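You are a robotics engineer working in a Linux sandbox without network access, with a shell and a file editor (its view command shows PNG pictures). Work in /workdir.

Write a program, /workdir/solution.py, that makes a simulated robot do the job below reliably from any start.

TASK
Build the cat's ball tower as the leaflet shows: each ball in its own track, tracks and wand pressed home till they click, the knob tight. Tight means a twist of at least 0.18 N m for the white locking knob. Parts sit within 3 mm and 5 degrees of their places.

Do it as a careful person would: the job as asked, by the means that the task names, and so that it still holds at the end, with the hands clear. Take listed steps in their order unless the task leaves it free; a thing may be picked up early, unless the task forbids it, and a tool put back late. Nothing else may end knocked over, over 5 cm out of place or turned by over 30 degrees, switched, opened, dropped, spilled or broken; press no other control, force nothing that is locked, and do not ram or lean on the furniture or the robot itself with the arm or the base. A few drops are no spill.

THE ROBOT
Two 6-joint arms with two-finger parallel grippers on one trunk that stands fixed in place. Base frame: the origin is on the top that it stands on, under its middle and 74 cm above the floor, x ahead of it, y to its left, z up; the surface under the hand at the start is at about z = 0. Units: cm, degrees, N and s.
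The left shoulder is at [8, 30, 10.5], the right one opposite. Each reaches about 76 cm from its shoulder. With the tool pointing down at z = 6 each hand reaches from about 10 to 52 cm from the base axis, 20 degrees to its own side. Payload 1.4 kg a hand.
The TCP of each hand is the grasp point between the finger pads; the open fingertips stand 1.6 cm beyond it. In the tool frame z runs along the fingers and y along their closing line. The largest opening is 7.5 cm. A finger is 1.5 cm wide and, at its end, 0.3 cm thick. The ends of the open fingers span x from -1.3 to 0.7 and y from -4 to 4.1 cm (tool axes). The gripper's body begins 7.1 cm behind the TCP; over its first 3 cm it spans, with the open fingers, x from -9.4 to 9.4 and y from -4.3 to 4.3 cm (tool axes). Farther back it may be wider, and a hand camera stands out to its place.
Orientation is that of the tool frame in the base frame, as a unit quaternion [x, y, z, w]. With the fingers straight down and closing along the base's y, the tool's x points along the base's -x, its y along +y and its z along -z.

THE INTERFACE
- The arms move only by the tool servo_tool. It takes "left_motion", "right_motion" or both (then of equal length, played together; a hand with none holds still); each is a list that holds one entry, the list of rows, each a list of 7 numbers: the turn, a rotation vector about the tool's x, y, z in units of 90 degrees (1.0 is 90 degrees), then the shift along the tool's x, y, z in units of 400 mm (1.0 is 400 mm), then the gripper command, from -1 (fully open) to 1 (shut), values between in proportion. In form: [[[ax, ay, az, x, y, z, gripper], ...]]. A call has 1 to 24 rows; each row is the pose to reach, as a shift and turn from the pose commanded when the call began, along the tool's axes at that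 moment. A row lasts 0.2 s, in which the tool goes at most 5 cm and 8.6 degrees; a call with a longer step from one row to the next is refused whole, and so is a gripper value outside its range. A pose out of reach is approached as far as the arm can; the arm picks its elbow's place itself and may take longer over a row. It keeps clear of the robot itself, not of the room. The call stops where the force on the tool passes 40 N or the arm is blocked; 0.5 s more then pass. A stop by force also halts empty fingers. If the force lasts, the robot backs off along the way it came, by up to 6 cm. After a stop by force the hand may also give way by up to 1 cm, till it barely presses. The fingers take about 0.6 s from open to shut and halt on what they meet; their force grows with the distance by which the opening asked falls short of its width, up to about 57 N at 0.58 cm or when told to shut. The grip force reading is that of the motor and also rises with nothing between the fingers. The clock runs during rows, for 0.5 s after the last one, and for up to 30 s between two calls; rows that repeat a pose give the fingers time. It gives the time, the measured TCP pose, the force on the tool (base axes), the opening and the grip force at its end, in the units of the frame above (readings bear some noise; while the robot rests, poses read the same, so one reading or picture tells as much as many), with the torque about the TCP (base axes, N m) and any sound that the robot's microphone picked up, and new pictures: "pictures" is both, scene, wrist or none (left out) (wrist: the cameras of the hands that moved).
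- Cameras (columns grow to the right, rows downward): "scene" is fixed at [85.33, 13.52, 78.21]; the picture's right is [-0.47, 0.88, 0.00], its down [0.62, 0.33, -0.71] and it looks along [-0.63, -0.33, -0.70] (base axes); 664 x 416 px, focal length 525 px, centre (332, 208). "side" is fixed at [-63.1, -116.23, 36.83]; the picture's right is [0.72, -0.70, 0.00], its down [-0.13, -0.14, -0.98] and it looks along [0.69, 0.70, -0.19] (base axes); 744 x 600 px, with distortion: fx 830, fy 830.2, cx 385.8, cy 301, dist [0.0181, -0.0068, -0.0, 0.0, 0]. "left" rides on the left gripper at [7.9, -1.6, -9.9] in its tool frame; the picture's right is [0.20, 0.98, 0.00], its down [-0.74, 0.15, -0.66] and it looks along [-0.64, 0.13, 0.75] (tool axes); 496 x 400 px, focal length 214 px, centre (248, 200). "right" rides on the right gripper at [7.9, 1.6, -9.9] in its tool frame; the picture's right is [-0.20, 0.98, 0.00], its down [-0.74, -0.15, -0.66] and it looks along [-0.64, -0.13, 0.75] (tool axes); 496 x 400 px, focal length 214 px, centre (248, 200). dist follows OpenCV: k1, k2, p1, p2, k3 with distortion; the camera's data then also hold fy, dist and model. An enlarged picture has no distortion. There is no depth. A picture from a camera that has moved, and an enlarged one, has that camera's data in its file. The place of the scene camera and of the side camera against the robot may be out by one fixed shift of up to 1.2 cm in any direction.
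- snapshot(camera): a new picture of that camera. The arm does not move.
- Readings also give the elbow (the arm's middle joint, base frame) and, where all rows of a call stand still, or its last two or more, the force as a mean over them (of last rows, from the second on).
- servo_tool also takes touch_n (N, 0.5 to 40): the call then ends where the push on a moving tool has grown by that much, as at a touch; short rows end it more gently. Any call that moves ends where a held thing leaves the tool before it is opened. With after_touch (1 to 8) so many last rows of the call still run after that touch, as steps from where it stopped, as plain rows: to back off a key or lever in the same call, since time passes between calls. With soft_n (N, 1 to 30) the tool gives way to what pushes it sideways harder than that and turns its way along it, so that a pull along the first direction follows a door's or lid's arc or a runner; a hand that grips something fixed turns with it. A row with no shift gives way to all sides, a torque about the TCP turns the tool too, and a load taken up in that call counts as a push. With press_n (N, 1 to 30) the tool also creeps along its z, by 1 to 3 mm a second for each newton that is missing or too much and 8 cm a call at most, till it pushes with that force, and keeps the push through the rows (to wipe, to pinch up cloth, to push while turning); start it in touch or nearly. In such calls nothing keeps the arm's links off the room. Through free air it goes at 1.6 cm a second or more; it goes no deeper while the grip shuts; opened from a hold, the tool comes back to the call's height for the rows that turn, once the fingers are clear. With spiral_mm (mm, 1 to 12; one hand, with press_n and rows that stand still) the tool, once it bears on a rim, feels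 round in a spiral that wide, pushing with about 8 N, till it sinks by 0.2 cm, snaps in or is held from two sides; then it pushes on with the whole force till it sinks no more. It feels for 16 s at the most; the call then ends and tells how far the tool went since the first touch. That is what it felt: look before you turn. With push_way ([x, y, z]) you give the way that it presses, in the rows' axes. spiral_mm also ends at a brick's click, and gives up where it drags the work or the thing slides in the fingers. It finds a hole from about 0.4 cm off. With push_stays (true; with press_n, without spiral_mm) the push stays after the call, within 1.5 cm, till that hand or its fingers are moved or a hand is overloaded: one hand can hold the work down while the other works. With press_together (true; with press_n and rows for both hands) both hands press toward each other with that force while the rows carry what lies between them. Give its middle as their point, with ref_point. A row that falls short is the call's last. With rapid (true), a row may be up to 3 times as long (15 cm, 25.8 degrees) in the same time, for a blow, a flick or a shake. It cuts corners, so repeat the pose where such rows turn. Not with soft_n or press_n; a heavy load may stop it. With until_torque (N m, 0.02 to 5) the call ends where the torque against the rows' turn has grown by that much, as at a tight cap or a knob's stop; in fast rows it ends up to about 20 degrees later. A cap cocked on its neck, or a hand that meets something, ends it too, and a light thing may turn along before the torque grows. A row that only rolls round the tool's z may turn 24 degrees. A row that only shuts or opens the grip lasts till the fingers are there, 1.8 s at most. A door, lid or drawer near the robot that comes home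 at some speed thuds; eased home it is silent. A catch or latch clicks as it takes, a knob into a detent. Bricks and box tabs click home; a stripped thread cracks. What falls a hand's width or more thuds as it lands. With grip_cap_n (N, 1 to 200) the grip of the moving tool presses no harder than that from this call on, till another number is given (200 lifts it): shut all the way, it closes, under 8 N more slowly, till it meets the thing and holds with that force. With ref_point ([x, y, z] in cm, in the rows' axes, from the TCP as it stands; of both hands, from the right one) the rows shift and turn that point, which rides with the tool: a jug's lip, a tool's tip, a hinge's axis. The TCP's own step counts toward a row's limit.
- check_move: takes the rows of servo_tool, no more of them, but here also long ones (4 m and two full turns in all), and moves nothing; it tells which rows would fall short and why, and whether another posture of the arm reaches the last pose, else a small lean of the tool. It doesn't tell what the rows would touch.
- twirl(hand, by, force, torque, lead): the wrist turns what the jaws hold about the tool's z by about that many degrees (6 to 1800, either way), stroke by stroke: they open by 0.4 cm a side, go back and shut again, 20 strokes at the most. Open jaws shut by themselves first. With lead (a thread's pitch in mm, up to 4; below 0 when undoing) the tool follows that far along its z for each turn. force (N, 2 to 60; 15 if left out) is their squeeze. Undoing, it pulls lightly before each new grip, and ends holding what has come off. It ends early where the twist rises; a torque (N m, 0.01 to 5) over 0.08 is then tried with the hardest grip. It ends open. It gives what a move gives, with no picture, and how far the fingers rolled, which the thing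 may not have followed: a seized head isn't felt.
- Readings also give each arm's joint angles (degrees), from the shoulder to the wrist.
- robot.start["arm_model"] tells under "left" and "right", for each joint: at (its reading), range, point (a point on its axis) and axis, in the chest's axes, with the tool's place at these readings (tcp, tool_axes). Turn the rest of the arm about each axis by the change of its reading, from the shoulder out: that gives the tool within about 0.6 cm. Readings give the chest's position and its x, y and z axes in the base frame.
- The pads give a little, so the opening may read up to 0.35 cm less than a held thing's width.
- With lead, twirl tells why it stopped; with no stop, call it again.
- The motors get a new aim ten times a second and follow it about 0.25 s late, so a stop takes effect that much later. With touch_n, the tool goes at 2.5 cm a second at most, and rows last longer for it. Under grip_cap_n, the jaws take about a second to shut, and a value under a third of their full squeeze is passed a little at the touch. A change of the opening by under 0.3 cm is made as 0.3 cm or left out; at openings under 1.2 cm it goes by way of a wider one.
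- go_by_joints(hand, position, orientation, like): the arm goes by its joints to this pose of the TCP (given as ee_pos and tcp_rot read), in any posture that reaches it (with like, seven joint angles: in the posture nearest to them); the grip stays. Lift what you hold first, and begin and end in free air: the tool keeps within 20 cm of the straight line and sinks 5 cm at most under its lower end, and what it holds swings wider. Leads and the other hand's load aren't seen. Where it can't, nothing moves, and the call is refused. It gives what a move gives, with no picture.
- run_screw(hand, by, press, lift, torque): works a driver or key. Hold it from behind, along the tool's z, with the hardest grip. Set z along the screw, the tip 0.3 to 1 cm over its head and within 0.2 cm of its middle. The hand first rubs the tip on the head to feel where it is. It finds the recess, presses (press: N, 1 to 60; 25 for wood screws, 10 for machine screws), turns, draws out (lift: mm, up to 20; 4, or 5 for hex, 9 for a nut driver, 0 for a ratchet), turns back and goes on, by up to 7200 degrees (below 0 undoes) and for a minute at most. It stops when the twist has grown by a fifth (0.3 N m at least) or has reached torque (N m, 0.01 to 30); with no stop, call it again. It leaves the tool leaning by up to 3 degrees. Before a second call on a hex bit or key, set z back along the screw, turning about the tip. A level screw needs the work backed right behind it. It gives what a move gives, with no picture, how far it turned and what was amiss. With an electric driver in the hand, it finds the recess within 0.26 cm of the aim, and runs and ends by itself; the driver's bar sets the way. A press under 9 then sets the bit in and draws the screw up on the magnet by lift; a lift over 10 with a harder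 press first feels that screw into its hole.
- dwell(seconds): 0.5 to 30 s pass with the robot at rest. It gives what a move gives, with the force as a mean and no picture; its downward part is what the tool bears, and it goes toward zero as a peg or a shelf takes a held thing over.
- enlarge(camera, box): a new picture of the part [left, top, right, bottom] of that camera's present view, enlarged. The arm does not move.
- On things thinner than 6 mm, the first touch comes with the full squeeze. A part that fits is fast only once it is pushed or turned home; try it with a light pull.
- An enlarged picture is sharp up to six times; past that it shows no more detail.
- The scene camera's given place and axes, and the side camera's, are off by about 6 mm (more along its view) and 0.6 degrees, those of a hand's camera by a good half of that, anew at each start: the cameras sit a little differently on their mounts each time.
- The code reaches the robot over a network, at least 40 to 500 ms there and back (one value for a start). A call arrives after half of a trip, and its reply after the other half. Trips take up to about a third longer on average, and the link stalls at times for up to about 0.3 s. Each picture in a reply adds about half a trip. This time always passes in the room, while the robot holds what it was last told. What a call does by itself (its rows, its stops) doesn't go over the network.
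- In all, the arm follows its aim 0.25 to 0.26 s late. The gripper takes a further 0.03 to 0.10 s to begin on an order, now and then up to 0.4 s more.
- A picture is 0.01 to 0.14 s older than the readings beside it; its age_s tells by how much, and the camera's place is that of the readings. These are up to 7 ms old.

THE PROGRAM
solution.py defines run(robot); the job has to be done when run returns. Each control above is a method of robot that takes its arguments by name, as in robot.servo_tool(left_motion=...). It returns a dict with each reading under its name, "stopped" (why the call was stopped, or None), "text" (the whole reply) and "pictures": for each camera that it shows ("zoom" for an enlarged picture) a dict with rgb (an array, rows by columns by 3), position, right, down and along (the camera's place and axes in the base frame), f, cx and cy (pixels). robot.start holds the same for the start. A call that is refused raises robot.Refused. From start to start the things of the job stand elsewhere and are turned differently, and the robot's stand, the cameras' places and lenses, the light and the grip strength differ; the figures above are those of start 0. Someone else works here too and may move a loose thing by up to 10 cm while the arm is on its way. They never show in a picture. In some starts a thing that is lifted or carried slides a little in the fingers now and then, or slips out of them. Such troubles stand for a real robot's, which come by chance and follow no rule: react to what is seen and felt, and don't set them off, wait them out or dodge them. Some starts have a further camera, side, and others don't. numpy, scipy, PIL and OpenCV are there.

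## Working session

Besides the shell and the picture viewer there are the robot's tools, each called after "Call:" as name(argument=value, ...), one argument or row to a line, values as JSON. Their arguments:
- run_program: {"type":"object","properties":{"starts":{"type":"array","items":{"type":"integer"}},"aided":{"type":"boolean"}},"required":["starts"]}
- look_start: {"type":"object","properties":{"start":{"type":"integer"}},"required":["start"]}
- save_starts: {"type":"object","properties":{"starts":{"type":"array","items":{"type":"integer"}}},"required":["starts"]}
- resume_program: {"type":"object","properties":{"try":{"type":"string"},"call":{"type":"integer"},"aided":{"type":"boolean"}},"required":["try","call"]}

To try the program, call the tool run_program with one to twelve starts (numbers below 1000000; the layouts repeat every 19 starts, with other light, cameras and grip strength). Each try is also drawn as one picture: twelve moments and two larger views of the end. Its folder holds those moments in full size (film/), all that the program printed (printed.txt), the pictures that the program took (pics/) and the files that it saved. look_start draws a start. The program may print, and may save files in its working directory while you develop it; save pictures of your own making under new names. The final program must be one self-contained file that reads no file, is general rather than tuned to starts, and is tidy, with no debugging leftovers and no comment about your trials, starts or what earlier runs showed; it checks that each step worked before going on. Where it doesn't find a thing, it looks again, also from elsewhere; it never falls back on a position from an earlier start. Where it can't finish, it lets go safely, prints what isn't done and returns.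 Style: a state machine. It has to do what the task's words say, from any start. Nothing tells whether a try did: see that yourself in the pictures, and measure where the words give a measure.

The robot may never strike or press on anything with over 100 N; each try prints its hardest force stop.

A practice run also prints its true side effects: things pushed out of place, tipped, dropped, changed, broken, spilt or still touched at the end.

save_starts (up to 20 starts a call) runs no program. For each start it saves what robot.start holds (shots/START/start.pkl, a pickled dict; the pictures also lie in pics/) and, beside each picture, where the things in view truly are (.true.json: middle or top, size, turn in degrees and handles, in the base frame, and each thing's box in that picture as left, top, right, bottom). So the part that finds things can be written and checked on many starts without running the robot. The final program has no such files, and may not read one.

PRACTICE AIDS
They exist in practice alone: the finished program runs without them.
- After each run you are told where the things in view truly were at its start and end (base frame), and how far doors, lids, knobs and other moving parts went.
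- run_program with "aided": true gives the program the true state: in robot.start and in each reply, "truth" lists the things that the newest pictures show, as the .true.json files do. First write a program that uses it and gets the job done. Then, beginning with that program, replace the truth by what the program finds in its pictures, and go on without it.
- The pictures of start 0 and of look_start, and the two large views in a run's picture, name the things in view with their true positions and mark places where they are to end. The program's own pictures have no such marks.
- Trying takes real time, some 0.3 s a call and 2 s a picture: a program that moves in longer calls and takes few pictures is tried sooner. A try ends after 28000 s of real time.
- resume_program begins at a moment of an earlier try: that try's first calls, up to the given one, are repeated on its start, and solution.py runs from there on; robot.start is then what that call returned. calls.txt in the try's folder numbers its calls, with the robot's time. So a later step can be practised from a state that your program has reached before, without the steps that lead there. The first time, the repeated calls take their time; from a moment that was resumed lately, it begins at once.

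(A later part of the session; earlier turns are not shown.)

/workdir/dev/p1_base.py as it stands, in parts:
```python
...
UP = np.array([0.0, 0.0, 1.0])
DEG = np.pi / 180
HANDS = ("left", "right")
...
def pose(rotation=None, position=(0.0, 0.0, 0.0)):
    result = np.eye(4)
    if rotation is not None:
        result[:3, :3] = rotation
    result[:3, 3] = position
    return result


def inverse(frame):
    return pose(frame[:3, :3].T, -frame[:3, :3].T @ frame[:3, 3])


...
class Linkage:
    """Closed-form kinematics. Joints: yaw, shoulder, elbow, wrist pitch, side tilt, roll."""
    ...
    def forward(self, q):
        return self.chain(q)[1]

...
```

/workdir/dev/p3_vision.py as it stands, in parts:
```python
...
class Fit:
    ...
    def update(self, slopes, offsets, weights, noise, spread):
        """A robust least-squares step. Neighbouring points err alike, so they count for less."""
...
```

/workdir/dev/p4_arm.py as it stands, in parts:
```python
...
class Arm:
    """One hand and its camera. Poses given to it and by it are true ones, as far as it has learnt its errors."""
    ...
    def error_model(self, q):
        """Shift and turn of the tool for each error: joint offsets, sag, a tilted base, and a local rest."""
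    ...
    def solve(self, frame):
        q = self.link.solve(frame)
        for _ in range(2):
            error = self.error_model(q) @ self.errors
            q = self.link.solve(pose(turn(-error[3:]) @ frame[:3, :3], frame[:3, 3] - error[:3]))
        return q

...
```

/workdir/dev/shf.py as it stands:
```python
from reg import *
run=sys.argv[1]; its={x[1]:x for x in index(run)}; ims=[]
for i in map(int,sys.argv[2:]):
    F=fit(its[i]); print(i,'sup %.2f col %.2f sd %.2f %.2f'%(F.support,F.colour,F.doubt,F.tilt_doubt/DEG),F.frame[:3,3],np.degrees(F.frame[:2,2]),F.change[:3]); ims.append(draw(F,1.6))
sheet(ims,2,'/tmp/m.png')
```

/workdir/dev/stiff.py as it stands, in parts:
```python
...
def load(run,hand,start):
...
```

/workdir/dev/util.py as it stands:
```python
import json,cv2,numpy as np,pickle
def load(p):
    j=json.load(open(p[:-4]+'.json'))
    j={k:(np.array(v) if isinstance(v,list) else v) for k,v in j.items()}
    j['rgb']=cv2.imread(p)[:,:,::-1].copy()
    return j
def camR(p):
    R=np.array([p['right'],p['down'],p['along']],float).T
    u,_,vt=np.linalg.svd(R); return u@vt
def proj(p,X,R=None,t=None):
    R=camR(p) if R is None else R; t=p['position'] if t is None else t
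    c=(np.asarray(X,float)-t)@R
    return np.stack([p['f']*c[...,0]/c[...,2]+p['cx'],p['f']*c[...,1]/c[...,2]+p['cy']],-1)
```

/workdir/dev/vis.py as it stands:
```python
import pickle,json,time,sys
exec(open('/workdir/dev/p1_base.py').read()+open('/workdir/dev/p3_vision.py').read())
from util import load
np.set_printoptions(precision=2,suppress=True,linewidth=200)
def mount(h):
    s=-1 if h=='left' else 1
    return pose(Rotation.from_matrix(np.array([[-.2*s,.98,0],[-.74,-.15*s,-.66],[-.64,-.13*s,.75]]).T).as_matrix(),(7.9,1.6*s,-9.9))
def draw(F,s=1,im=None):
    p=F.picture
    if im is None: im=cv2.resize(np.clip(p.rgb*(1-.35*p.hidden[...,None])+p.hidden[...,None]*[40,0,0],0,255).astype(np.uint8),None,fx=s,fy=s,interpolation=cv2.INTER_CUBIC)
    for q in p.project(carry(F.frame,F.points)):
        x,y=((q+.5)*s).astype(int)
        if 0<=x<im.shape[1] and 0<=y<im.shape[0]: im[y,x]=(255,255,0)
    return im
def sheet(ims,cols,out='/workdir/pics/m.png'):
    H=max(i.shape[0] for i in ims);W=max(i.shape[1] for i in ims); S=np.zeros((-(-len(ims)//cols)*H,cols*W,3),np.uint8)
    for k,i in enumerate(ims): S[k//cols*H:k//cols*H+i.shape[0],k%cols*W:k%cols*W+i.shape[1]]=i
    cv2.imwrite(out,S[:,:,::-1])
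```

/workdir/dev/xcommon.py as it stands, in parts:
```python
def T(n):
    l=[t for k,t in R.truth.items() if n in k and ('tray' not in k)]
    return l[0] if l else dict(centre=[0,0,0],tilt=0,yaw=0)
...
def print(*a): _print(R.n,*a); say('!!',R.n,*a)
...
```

View /tmp/m.png

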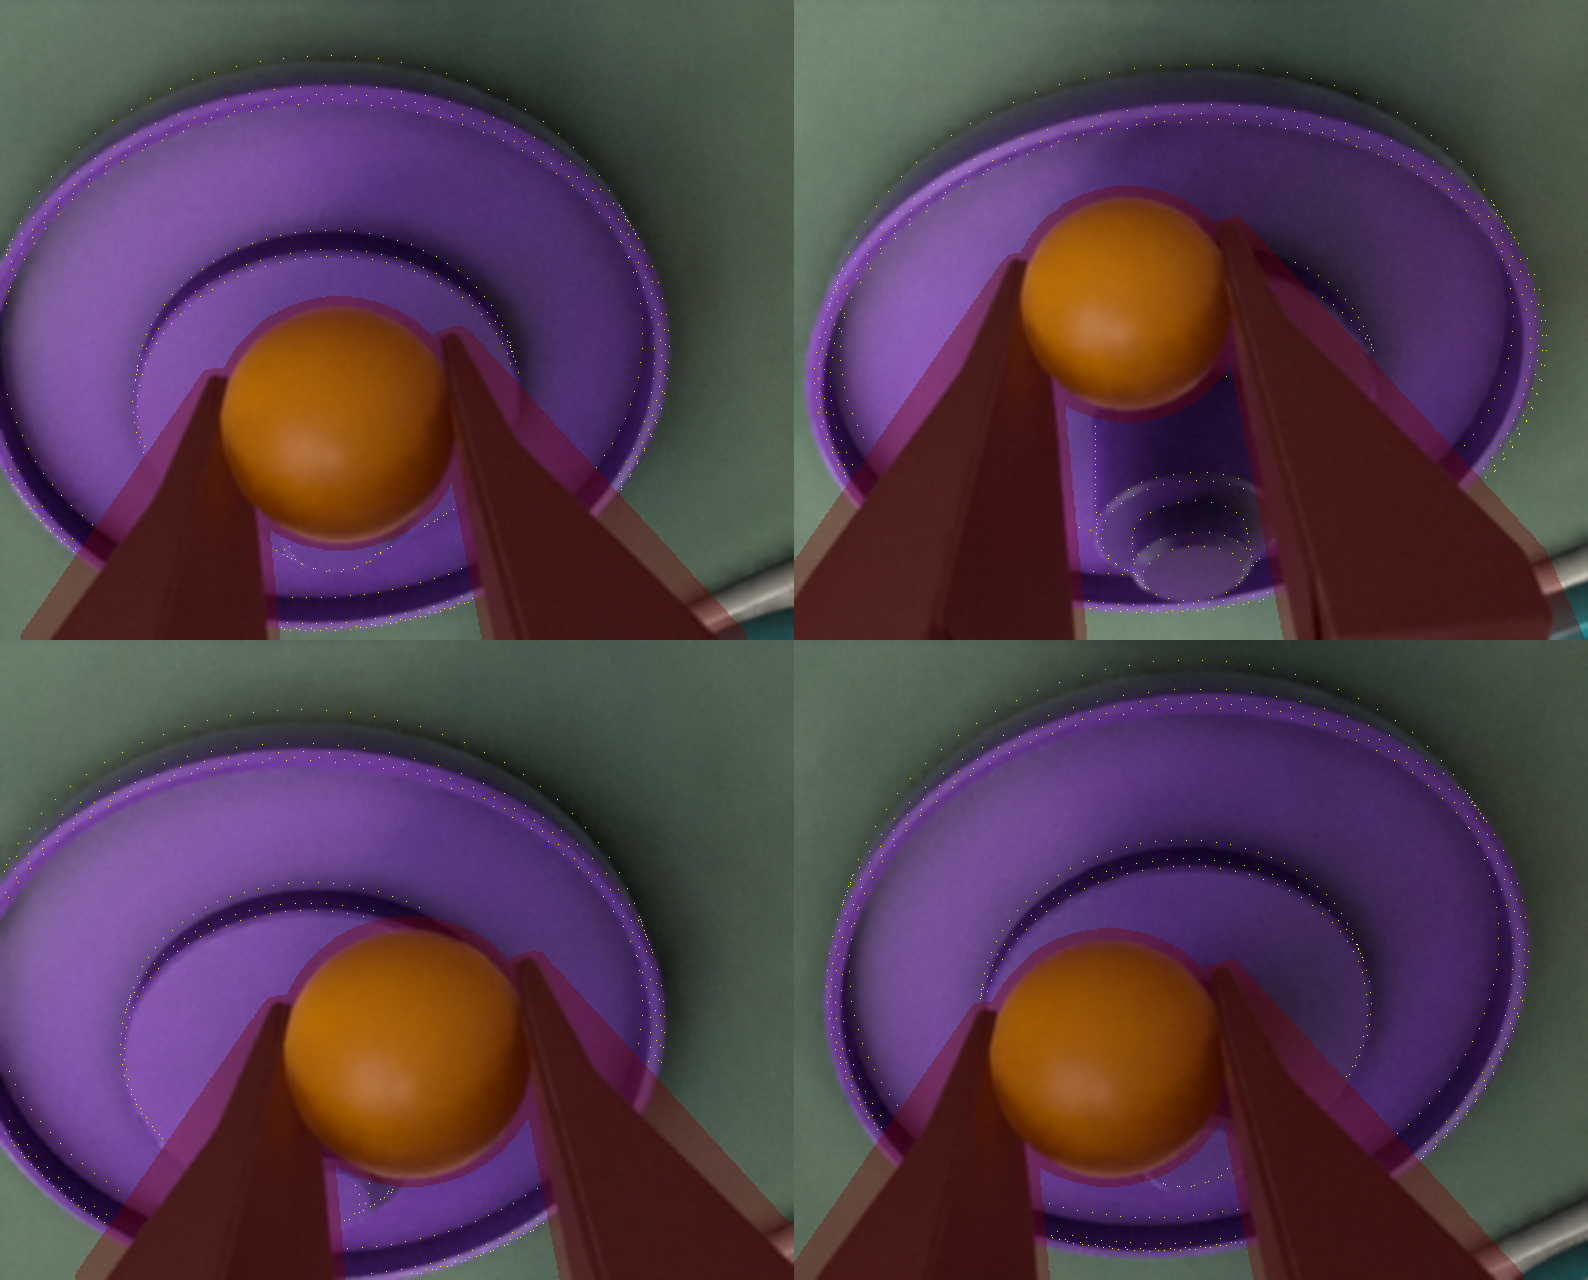

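```bash
cd /workdir; sed -n 150,260p runs/028_start103/say.txt | cut -c1-200
```

```text
168 STATE carry_over pink ball right 4 0 t 379.0
  fit82 171 pink1 sup 0.89 col 0.96 seen 0.36 sd 0.03 0.10 [25.55  6.59 13.03] axis [-3.69 -5.06] chg [ 0.12  0.17 -0.1 ]
  fit83 171 purple2 sup 0.54 col 0.90 seen 8.03 sd 0.01 0.09 [29.98 10.42  0.31] axis [-2.08  1.9 ] chg [ 2.08 -0.79  0.18]
   offset [-1.25  0.67  7.43] aim [0. 0.] [('pink', [24.5, 7.1, 14.7], 11, -3.0), ('foot', [28.7, 11.6, 3.0], 0, 125.0)]
171 STATE align pink ball right 4 0 t 385.2
  fit84 175 pink1 sup 0.91 col 0.94 seen 0.34 sd 0.03 0.10 [26.68  5.84  7.91] axis [0.01 0.62] chg [-0.12 -0.1   0.25]
  fit85 175 purple2 sup 0.51 col 0.88 seen 7.27 sd 0.01 0.07 [29.9  10.49  0.21] axis [-1.93  1.75] chg [ 0.3  -0.27 -0.08]
   offset [-0.08 -0.12  2.41] aim [0. 0.] [('pink', [25.8, 6.7, 9.3], 9, -4.0), ('foot', [28.7, 11.6, 3.0], 0, 125.0)]
  fit86 177 pink1 sup 0.92 col 0.93 seen 0.33 sd 0.03 0.10 [26.75  5.94  7.2 ] axis [-0.19  0.73] chg [-0.02  0.    0.04]
  fit87 177 purple2 sup 0.51 col 0.87 seen 7.07 sd 0.01 0.07 [29.96 10.5   0.25] axis [-2.07  1.86] chg [ 0.4  -0.31  0.05]
   offset [-0.02 -0.04  1.67] aim [0. 0.] [('pink', [25.8, 6.9, 8.6], 9, -5.0), ('foot', [28.7, 11.6, 3.0], 0, 125.0)]
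177 STATE lay_ball pink ball right 4 0 t 393.8
178 STATE release pink ball right 4 0 t 396.2
181 STATE verify pink ball right 4 0 t 401.5
182 STATE choose pink ball right 4 0 t 401.5
182 STATE approach orange track right 20 0 t 401.5
  fit88 184 orange1 sup 0.51 col 0.98 seen 8.31 sd 0.01 0.08 [ 33.07 -12.33   0.45] axis [-1.25  2.8 ] chg [ 1.03  0.33 -0.6 ]
  fit89 187 orange1 sup 0.51 col 0.97 seen 8.08 sd 0.01 0.08 [ 33.   -12.06   0.41] axis [-1.39  3.23] chg [-0.15 -0.05 -0.03]
  fit90 189 orange1 sup 0.51 col 0.97 seen 6.34 sd 0.01 0.11 [ 32.81 -11.6    0.33] axis [-1.47  3.19] chg [-0.27 -0.58 -0.08]
189 STATE grasp orange track right 20 0 t 412.6
193 STATE carry_over orange track right 20 0 t 419.5
  fit91 195 orange1 sup 0.59 col 0.99 seen 5.79 sd 0.01 0.11 [29.39 10.97 13.84] axis [-2.81  1.34] chg [ 0.14 -0.04  0.12]
  fit92 195 purple2 sup 0.37 col 0.78 seen 2.97 sd 0.02 0.18 [30.04 10.45  0.24] axis [-0.31  0.21] chg [ 0.47 -0.39  0.01]
!! 195 carry_over: the foot is not where it was
195 STATE search orange track right 20 0 t 424.1
  fit93 201 purple2 sup 0.69 col 0.92 seen 9.77 sd 0.01 0.05 [28.04 11.18  0.02] axis [0.15 0.32] chg [-0.91 -0.37  0.02]
201 STATE carry_over orange track right 20 0 t 442.6
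  fit94 206 orange1 sup 0.59 col 0.99 seen 5.77 sd 0.01 0.11 [26.62 11.58 12.79] axis [-2.09  2.16] chg [ 0.13 -0.02  0.07]
  fit95 206 purple2 sup 0.33 col 0.72 seen 3.88 sd 0.02 0.18 [30.05 10.6  -0.06] axis [ 0.11 -0.07] chg [ 1.98 -0.66 -0.07]
!! 206 carry_over: the foot is not where it was
206 STATE search orange track right 20 0 t 460.9
  fit96 212 purple2 sup 0.70 col 0.92 seen 10.85 sd 0.01 0.05 [28.   11.18  0.01] axis [0.15 0.16] chg [-0.1  -0.37  0.01]
212 STATE carry_over orange track right 20 0 t 479.2
  fit97 218 orange1 sup 0.58 col 0.99 seen 5.77 sd 0.01 0.11 [26.94 11.7  12.84] axis [-1.54  1.56] chg [0.07 0.02 0.04]
  fit98 218 purple2 sup 0.35 col 0.76 seen 3.85 sd 0.02 0.18 [30.16 10.6   0.11] axis [-0.03 -0.05] chg [ 2.13 -0.61  0.11]
!! 218 carry_over: the foot is not where it was
218 STATE search orange track right 20 0 t 498.1
  fit99 225 purple2 sup 0.70 col 0.92 seen 10.80 sd 0.01 0.06 [27.94 11.23 -0.03] axis [0.18 0.02] chg [-0.16 -0.32 -0.03]
225 STATE carry_over orange track right 20 0 t 517.2
  fit100 231 orange1 sup 0.58 col 0.99 seen 5.78 sd 0.01 0.11 [26.75 11.72 12.53] axis [-1.22  1.83] chg [0.08 0.04 0.05]
  fit101 231 purple2 sup 0.32 col 0.71 seen 3.87 sd 0.02 0.17 [29.98 10.58  0.04] axis [-0.07 -0.07] chg [ 1.99 -0.66  0.05]
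!! 231 carry_over: the foot is not where it was
231 STATE search orange track right 20 0 t 535.9
  fit102 238 purple2 sup 0.69 col 0.92 seen 10.86 sd 0.01 0.05 [28.04 11.26 -0.  ] axis [-0.   -0.03] chg [-0.06 -0.29 -0.  ]
238 STATE carry_over orange track right 20 0 t 554.9
  fit103 244 orange1 sup 0.58 col 0.99 seen 5.80 sd 0.01 0.11 [26.56 11.84 12.84] axis [-0.93  1.36] chg [0.08 0.03 0.08]
  fit104 244 purple2 sup 0.36 col 0.75 seen 3.97 sd 0.02 0.18 [30.15 10.58  0.23] axis [-0.    0.02] chg [ 2.11 -0.67  0.23]
!! 244 carry_over: the foot is not where it was
244 STATE search orange track right 20 0 t 573.7
  fit105 251 purple2 sup 0.69 col 0.92 seen 10.82 sd 0.01 0.05 [28.04 11.22 -0.  ] axis [-0.01 -0.03] chg [-0.06 -0.33 -0.  ]
251 STATE carry_over orange track right 20 0 t 592.8
  fit106 257 orange1 sup 0.58 col 0.99 seen 5.78 sd 0.01 0.11 [27.45 11.57 12.48] axis [-1.04  1.7 ] chg [0.05 0.03 0.05]
  fit107 257 purple2 sup 0.33 col 0.72 seen 3.50 sd 0.02 0.18 [29.88 10.57  0.04] axis [-0.02 -0.04] chg [ 1.84 -0.64  0.04]
!! 257 carry_over: the foot is not where it was
257 STATE search orange track right 20 0 t 611.6
  fit108 263 purple2 sup 0.69 col 0.92 seen 10.78 sd 0.01 0.05 [28.06 11.22 -0.02] axis [-0.03  0.01] chg [-0.89 -0.33 -0.02]
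263 STATE carry_over orange track right 20 0 t 629.8
  fit109 269 orange1 sup 0.59 col 0.99 seen 5.79 sd 0.01 0.11 [26.51 11.81 12.21] axis [-0.49  1.38] chg [0.04 0.04 0.05]
  fit110 269 purple2 sup 0.32 col 0.70 seen 3.83 sd 0.02 0.18 [29.94 10.62  0.05] axis [0.09 0.  ] chg [ 1.9  -0.61  0.06]
!! 269 carry_over: the foot is not where it was
269 STATE search orange track right 20 0 t 648.6
  fit111 276 purple2 sup 0.69 col 0.92 seen 10.88 sd 0.01 0.05 [28.04 11.22  0.02] axis [-0.02  0.08] chg [-0.91 -0.33  0.02]
276 STATE carry_over orange track right 20 0 t 667.5
  fit112 282 orange1 sup 0.59 col 0.99 seen 5.79 sd 0.01 0.11 [27.22 11.8  12.19] axis [-0.54  1.59] chg [ 0.07 -0.    0.07]
  fit113 282 purple2 sup 0.30 col 0.72 seen 3.66 sd 0.02 0.18 [29.97 10.53  0.06] axis [-0.04  0.03] chg [ 1.93 -0.7   0.05]
!! 282 carry_over: the foot is not where it was
282 STATE give_up orange track right 20 0 t 686.3
!! 282 Not done: orange track, green ball, cover, knob, wand
```

```bash
cd /workdir/dev; cat reg.py; ls ../runs/028_start103/pics | head -30; cat ../runs/028_start103/pics/000_right.json; cat ../runs/028_start103/pics/000_left.json; python shf.py 028_start103 16 17 18 20 88 90
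```

```text
# regression over logged fits: python reg.py out.pkl [large|small|all] runs...
from vis import *
import glob,os
from multiprocessing import Pool
def index(run):
    fs=pickle.load(open(f'../runs/{run}/fits.pkl','rb')); js=[(fn,json.load(open(fn[:-4]+'.json'))) for fn in sorted(glob.glob(f'../runs/{run}/pics/*.png'))]
    out=[]
    for i,f in enumerate(fs):
        m=[fn for fn,j in js if np.allclose(j['position'],f['data']['position'],atol=.02) and abs(j['f']-f['data']['f'])<.1 and abs(j['cx']-f['data']['cx'])<.1]
        if m:
            m.sort(key=lambda fn:abs(int(os.path.basename(fn).split('_')[0])-f['n'])); out.append((run,i,m[0],f))
    return out
def mk(l):
    out=[]
    for k,(c,b) in enumerate(l):
        x=[s for v in SHAPES.values() for s in v if s.colour==c]
        x=x[sum(cc==c for cc,_ in l[:k])]; out.append(x.raised(b-x.bottom))
    return out
def fit(item):
    run,i,fn,f=item
    p=Picture(load(fn)); p.camera=f['camera']; p.hidden=np.unpackbits(f['hidden'])[:p.hidden.size].reshape(p.hidden.shape).astype(np.float32); p.tool=f['tool']
    return Fit(p,mk(f['shapes']),f['guess'],f['spread'],mk(f.get('riders',[])))
def one(item):
    t=time.time(); F=fit(item); f=item[3]
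    return dict(run=item[0],i=item[1],text=f['text'],old=f['frame'],new=F.frame,sup=F.support,col=F.colour,doubt=F.doubt,t=time.time()-t,osup=float(f['text'].split()[3]))
if __name__=='__main__':
    cv2.setNumThreads(1)
    items=[x for r in sys.argv[3:] for x in index(r)]
    big=lambda f:f['shapes'][0][0] in('purple','teal','orange','blue')
    items=[x for x in items if sys.argv[2]=='all' or big(x[3])==(sys.argv[2]=='large')]
    res=Pool(2).map(one,items,4); pickle.dump(res,open(sys.argv[1],'wb'))
    print(len(res),'mean t %.2f'%np.mean([r['t'] for r in res]),'sup %.3f -> %.3f'%(np.mean([r['osup'] for r in res]),np.mean([r['sup'] for r in res])))
    for r in res:
        d=r['new'][:3,3]-r['old'][:3,3]
        if abs(r['sup']-r['osup'])>.04 or np.linalg.norm(d)>.15: print(r['run'],r['i'],r['text'][:32],'-> %.2f %.2f'%(r['sup'],r['col']),d,np.degrees(r['old'][:2,2]),np.degrees(r['new'][:2,2]))
000_left.json
000_left.png
000_right.json
000_right.png
000_scene.json
000_scene.png
000_side.json
000_side.png
002_left.json
002_left.png
005_left.json
005_left.png
007_left.json
007_left.png
009_left.json
009_left.png
012_left.json
012_left.png
016_right.json
016_right.png
018_right.json
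018_right.png
020_right.json
020_right.png
023_right.json
023_right.png
025_right.json
025_right.png
030_right.json
030_right.png
{"position": [32.1, -27.9, 22.29], "right": [0.21, 0.9776, 0.0114], "down": [0.7499, -0.1686, 0.6397], "along": [0.6273, -0.1258, -0.7686], "f": 213.6, "cx": 248.0, "cy": 200.0, "age_s": 0.043}{"position": [31.93, 27.86, 21.35], "right": [-0.2108, 0.9775, -0.0112], "down": [0.7447, 0.168, 0.6459], "along": [0.6333, 0.1278, -0.7634], "f": 213.6, "cx": 248.0, "cy": 200.0, "age_s": 0.05}16 sup 0.57 col 0.93 sd 0.14 0.35 [27.25 11.42  0.56] [ 3.51 -3.11] [-0.42 -0.13  0.56]
17 sup 0.49 col 0.90 sd 0.09 0.26 [28.07  8.49 -0.82] [1.77 2.13] [ 2.37  0.87 -0.82]
18 sup 0.54 col 0.96 sd 0.07 0.44 [ 33.09 -11.83   1.46] [-4.79 -0.02] [-0.71 -0.18  1.06]
20 sup 0.51 col 0.99 sd 0.03 0.17 [ 31.4  -12.75  -0.38] [-0.23  3.39] [ 0.46  0.33 -0.78]
88 sup 0.51 col 0.98 sd 0.01 0.08 [ 33.07 -12.33   0.45] [-1.25  2.8 ] [ 1.03  0.33 -0.6 ]
90 sup 0.51 col 0.97 sd 0.01 0.11 [ 32.81 -11.6    0.33] [-1.47  3.19] [-0.27 -0.58 -0.08]
```

View /tmp/m.png

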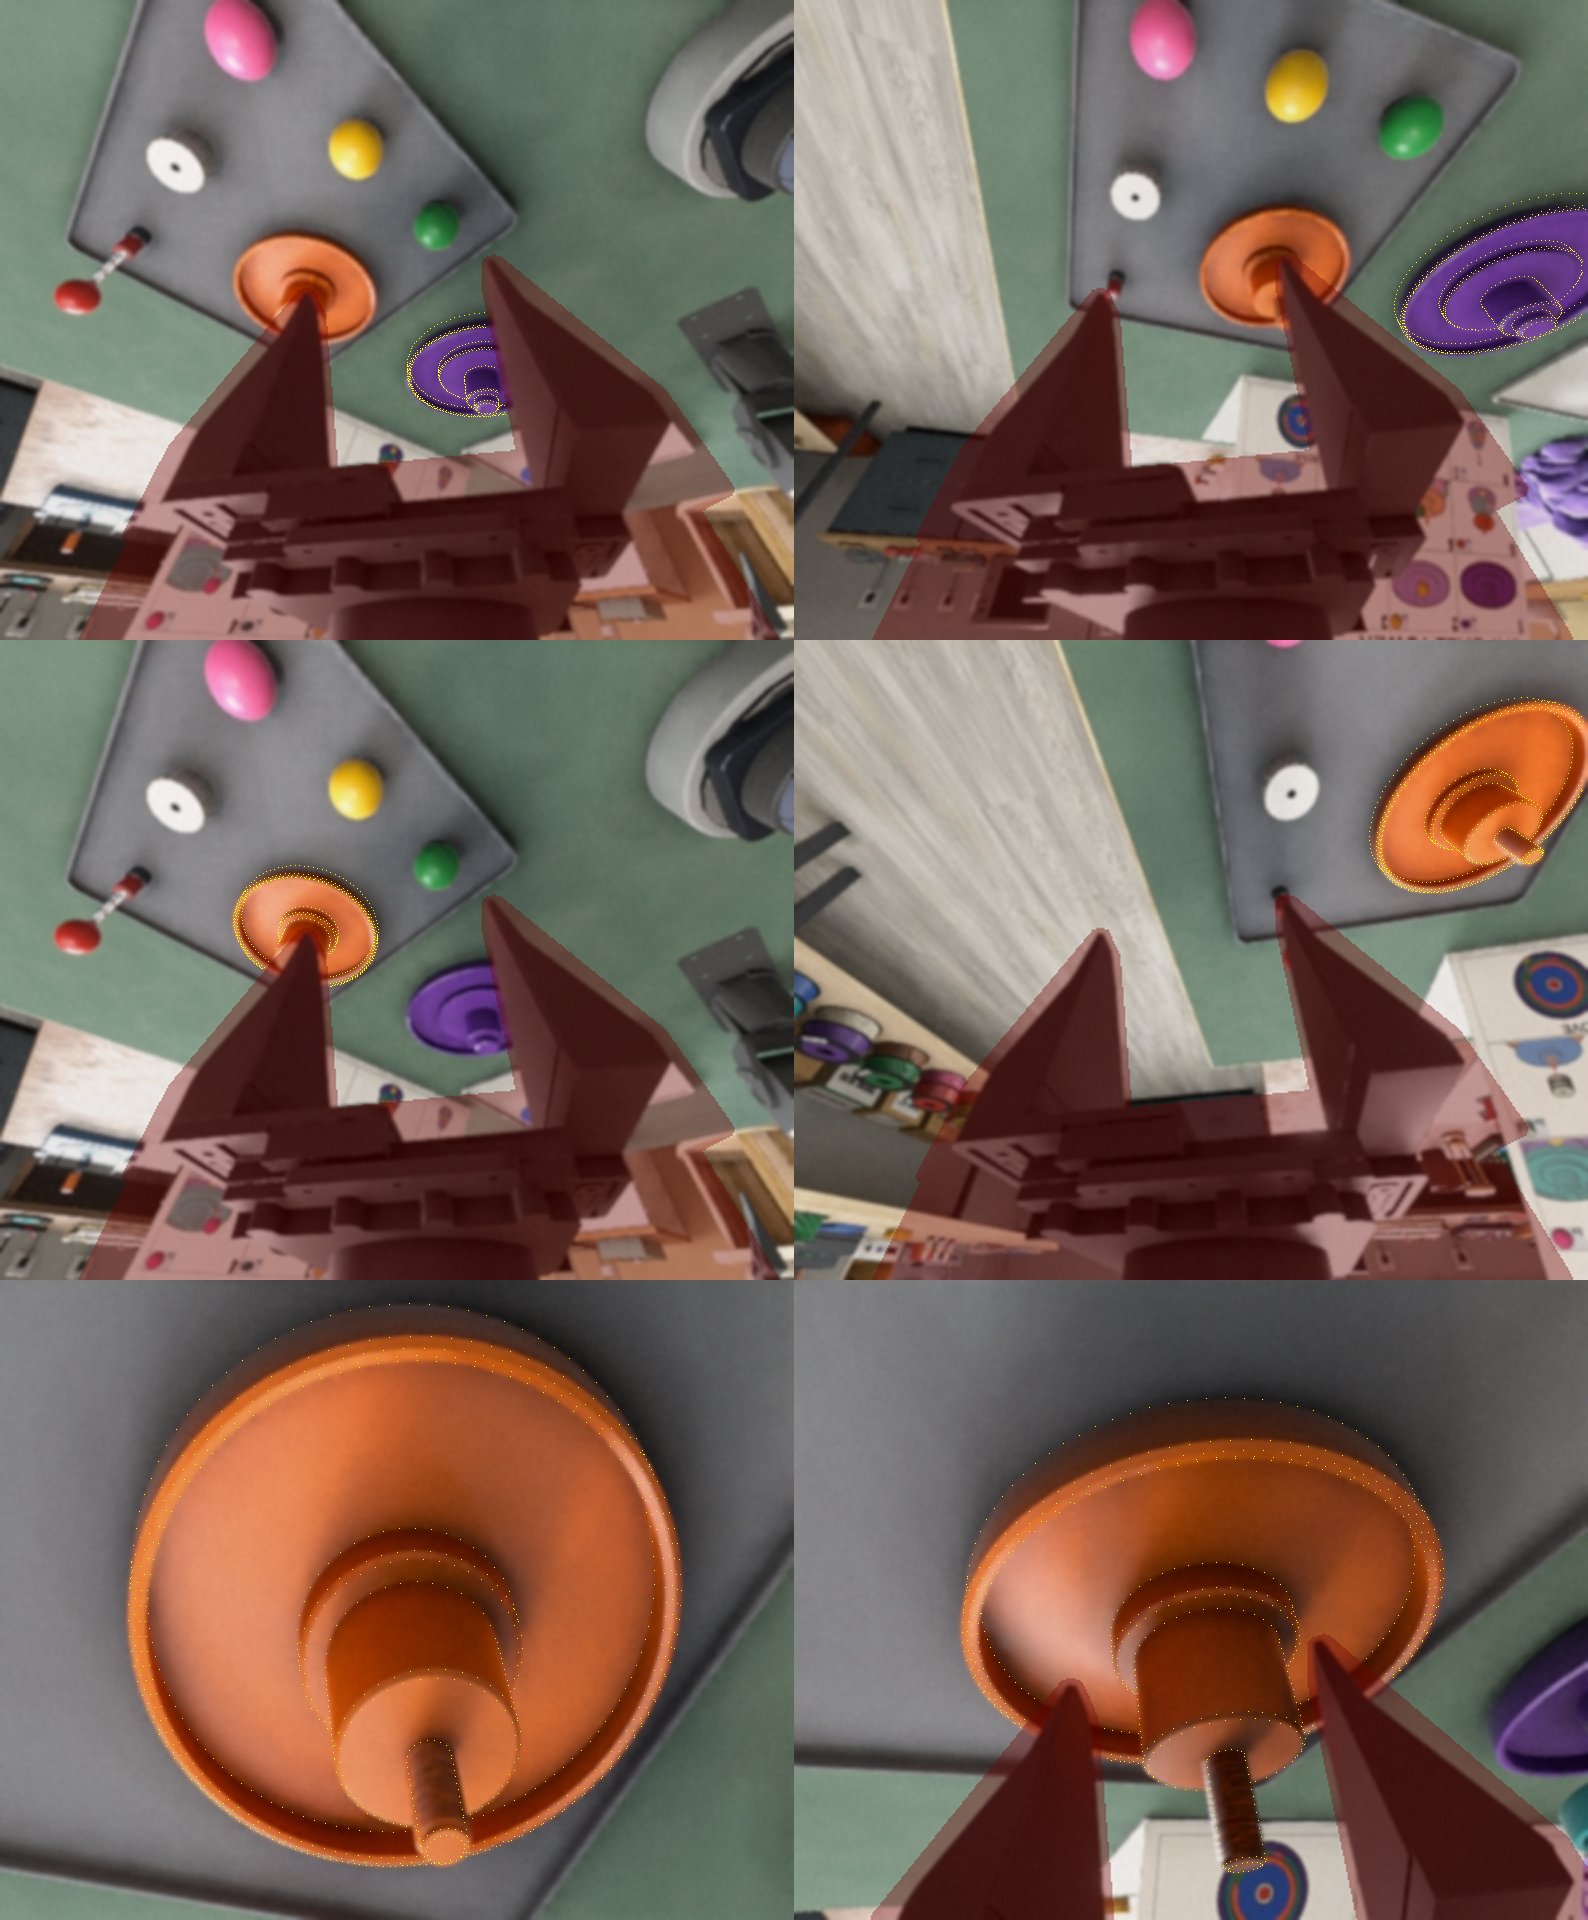

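```bash
cd /workdir/dev; cat vis.py | head -40; cat > lrn.py <<'E'
# residuals of level-thing fits against a batch calibration
from reg import *
import re
exec(open('p4_arm.py').read())
rows=[]
def obs(run):
    fs=pickle.load(open(f'../runs/{run}/fits.pkl','rb')); ck=pickle.load(open(f'../runs/{run}/check.pkl','rb'))
    c=pickle.loads(ck[max(ck)]); out={h:[] for h in HANDS}
    L=pickle.load(open(f'../runs/{run}/log.pkl','rb')); tag={e['n']:e['tag'] for e in L}
    arms={}
    for h in HANDS:
        a=Arm.__new__(Arm); vars(a).update(c['arms'][h]); a.link=Linkage(c['start']['arm_model'][h],np.array(c['start']['chest position'])); arms[h]=a
    for i,f in enumerate(fs):
        if f['shapes'][0][0] not in('purple','teal','orange','blue') or tuple(f['spread'])!=(1.0,0.7,2*DEG): continue
        t=f['text'].split(); sup,col,sd,td=float(t[3]),float(t[5]),float(t[9]),float(t[10])
        if sup<=.42 or td>=.45 or sd>.25 or col<.55: continue
        d=f['data']; cam=pose(Rotation.from_matrix(np.array([d['right'],d['down'],d['along']]).T).as_matrix(),d['position'])
        h=min(HANDS,key=lambda h:np.abs(inverse(f['tool'])@f['camera']-arms[h].mount).sum()); a=arms[h]
        q=a.link.solve(cam@inverse(a.given_mount)); tool=a.link.forward(q); frame=tool@a.mount@inverse(f['camera'])@f['frame']
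        foot=f['shapes'][0][0]=='purple' or f['shapes'][0][1]>1
        out[h].append(dict(i=i,q=q,tool=tool,frame=frame,foot=foot,td=td,sd=sd,sup=sup,dist=np.linalg.norm(f['frame'][:3,3]-f['camera'][:3,3]),tag=tag.get(f['n']),col=f['shapes'][0][0],n=f['n']))
    return arms,out
def lin(a,o):
    model=a.error_model(o['q']); fr=o['frame']
    rise=model[2]+np.cross(model[3:].T,fr[:3,3]-o['tool'][:3,3])[:,2]
    S=np.vstack([rise,np.cross(model[3:].T,UP).T[:2]])
    return S,np.array([(0 if o['foot'] else .4)-fr[2,3],-fr[0,2],-fr[1,2]])
if __name__=='__main__':
  for run in sys.argv[1:]:
    try: arms,out=obs(run)
    except Exception as e: print(run,e); continue
    for h in HANDS:
        a=arms[h]; O=out[h]
        if sum(o['td']<.13 for o in O)<4: continue
        P=np.diag(np.r_[np.radians([1,1,1,1.5,1.5,1,1,1,1,1,.5,.5,.3,.3]),.3]**-2.0); e=np.zeros(15); SM=[lin(a,o) for o in O]
        for it in range(6):
            A=P.copy(); b=np.zeros(15)
            for o,(S,m) in zip(O,SM):
                s=np.array([.2+2*o['sd'],(.2+2*o['td'])*DEG,(.2+2*o['td'])*DEG]); r=(m-S@e)/s; w=1/(1+r@r/(9 if it else 1e4))/s**2
                A+=S.T@(S*w[:,None]); b+=S.T@(w*m)
            e=np.linalg.solve(A,b)
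        for o,(S,m) in zip(O,SM):
            r=m-S@e; rows.append((o['td'],o['sd'],o['sup'],o['dist'],r[0],np.hypot(r[1],r[2])/DEG,run,o['i'],o['col'],o['tag']))
  A=np.array([r[:6] for r in rows])
  for lo,hi in((0,.1),(.1,.15),(.15,.2),(.2,.3),(.3,.45)):
    m=(A[:,0]>=lo)&(A[:,0]<hi); print(lo,hi,m.sum(),'tilt',np.percentile(A[m,5],[50,80,95,100]),'z',np.percentile(abs(A[m,4]),[50,80,95,100]))
  for r in sorted(rows,key=lambda r:-r[5])[:25]: print(np.round(r[:6],2),r[6:])
E
python lrn.py $(cd ../runs; ls -d 024_* 028_* 022_*)
```

```text
import pickle,json,time,sys
exec(open('/workdir/dev/p1_base.py').read()+open('/workdir/dev/p3_vision.py').read())
from util import load
np.set_printoptions(precision=2,suppress=True,linewidth=200)
def mount(h):
    s=-1 if h=='left' else 1
    return pose(Rotation.from_matrix(np.array([[-.2*s,.98,0],[-.74,-.15*s,-.66],[-.64,-.13*s,.75]]).T).as_matrix(),(7.9,1.6*s,-9.9))
def draw(F,s=1,im=None):
    p=F.picture
    if im is None: im=cv2.resize(np.clip(p.rgb*(1-.35*p.hidden[...,None])+p.hidden[...,None]*[40,0,0],0,255).astype(np.uint8),None,fx=s,fy=s,interpolation=cv2.INTER_CUBIC)
    for q in p.project(carry(F.frame,F.points)):
        x,y=((q+.5)*s).astype(int)
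        if 0<=x<im.shape[1] and 0<=y<im.shape[0]: im[y,x]=(255,255,0)
    return im
def sheet(ims,cols,out='/workdir/pics/m.png'):
    H=max(i.shape[0] for i in ims);W=max(i.shape[1] for i in ims); S=np.zeros((-(-len(ims)//cols)*H,cols*W,3),np.uint8)
    for k,i in enumerate(ims): S[k//cols*H:k//cols*H+i.shape[0],k%cols*W:k%cols*W+i.shape[1]]=i
    cv2.imwrite(out,S[:,:,::-1])
0 0.1 546 tilt [0.17 0.26 0.36 0.56] z [0.03 0.06 0.09 0.15]
0.1 0.15 600 tilt [0.15 0.23 0.33 0.82] z [0.02 0.05 0.08 0.21]
0.15 0.2 216 tilt [0.33 0.55 0.77 1.6 ] z [0.03 0.06 0.1  0.21]
0.2 0.3 248 tilt [0.36 0.69 1.21 2.82] z [0.04 0.14 0.5  0.69]
0.3 0.45 154 tilt [0.38 1.15 1.95 3.4 ] z [0.05 0.24 0.62 1.38]
[ 0.44  0.07  0.54 33.63 -0.31  3.4 ] ('028_start103', 18, 'orange', 'survey')
[ 0.35  0.14  0.57 42.83 -0.16  2.85] ('028_start103', 16, 'purple', 'survey')
[ 0.26  0.09  0.49 43.34 -0.27  2.82] ('028_start103', 17, 'purple', 'survey')
[ 0.33  0.08  0.54 32.38 -0.91  2.49] ('024_start56', 19, 'orange', 'survey')
[ 0.33  0.13  0.61 42.77 -0.44  2.17] ('022_start27', 7, 'orange', 'survey')
[ 0.34  0.14  0.7  43.87 -0.59  2.08] ('024_start30', 7, 'orange', 'survey')
[ 0.31  0.06  0.56 31.99 -1.09  2.01] ('028_start113', 18, 'orange', 'survey')
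[ 0.32  0.1   0.58 42.28 -0.73  1.97] ('028_start110', 8, 'orange', 'survey')
[ 0.38  0.21  0.66 53.26 -0.1   1.95] ('022_start21', 9, 'orange', 'survey')
[ 0.3   0.09  0.6  41.48 -0.62  1.95] ('028_start110', 7, 'orange', 'survey')
[ 0.32  0.11  0.62 42.95 -0.6   1.94] ('024_start39', 7, 'orange', 'survey')
[ 0.37  0.04  0.65 32.27 -0.05  1.93] ('024_start31', 19, 'orange', 'survey')
[ 0.41  0.06  0.59 35.1   0.17  1.92] ('028_start113', 13, 'teal', 'survey')
[ 0.31  0.12  0.66 43.94 -0.19  1.92] ('028_start103', 8, 'orange', 'survey')
[ 0.33  0.12  0.63 43.38 -0.18  1.9 ] ('024_start34', 8, 'orange', 'survey')
[ 0.42  0.22  0.55 53.21 -0.24  1.88] ('028_start116', 9, 'orange', 'survey')
[ 0.36  0.06  0.58 35.37  0.27  1.83] ('028_start109', 14, 'teal', 'survey')
[ 0.31  0.12  0.57 43.3  -0.73  1.79] ('022_start27', 8, 'orange', 'survey')
[ 0.39  0.19  0.7  45.38 -0.2   1.74] ('024_start32', 8, 'orange', 'survey')
[ 0.29  0.09  0.65 41.69 -0.52  1.73] ('024_start39', 6, 'orange', 'survey')
[ 0.3   0.1   0.64 44.3  -0.33  1.7 ] ('028_start108', 7, 'orange', 'survey')
[ 0.28  0.09  0.69 41.79 -0.39  1.61] ('028_start115', 6, 'orange', 'survey')
[ 0.24  0.09  0.65 40.89 -0.36  1.6 ] ('024_start42', 1, 'purple', 'survey')
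[ 0.19  0.04  0.58 36.61  0.2   1.6 ] ('028_start109', 15, 'teal', 'survey')
[ 0.21  0.05  0.59 36.44  0.04  1.59] ('022_start26', 13, 'teal', 'survey')
```

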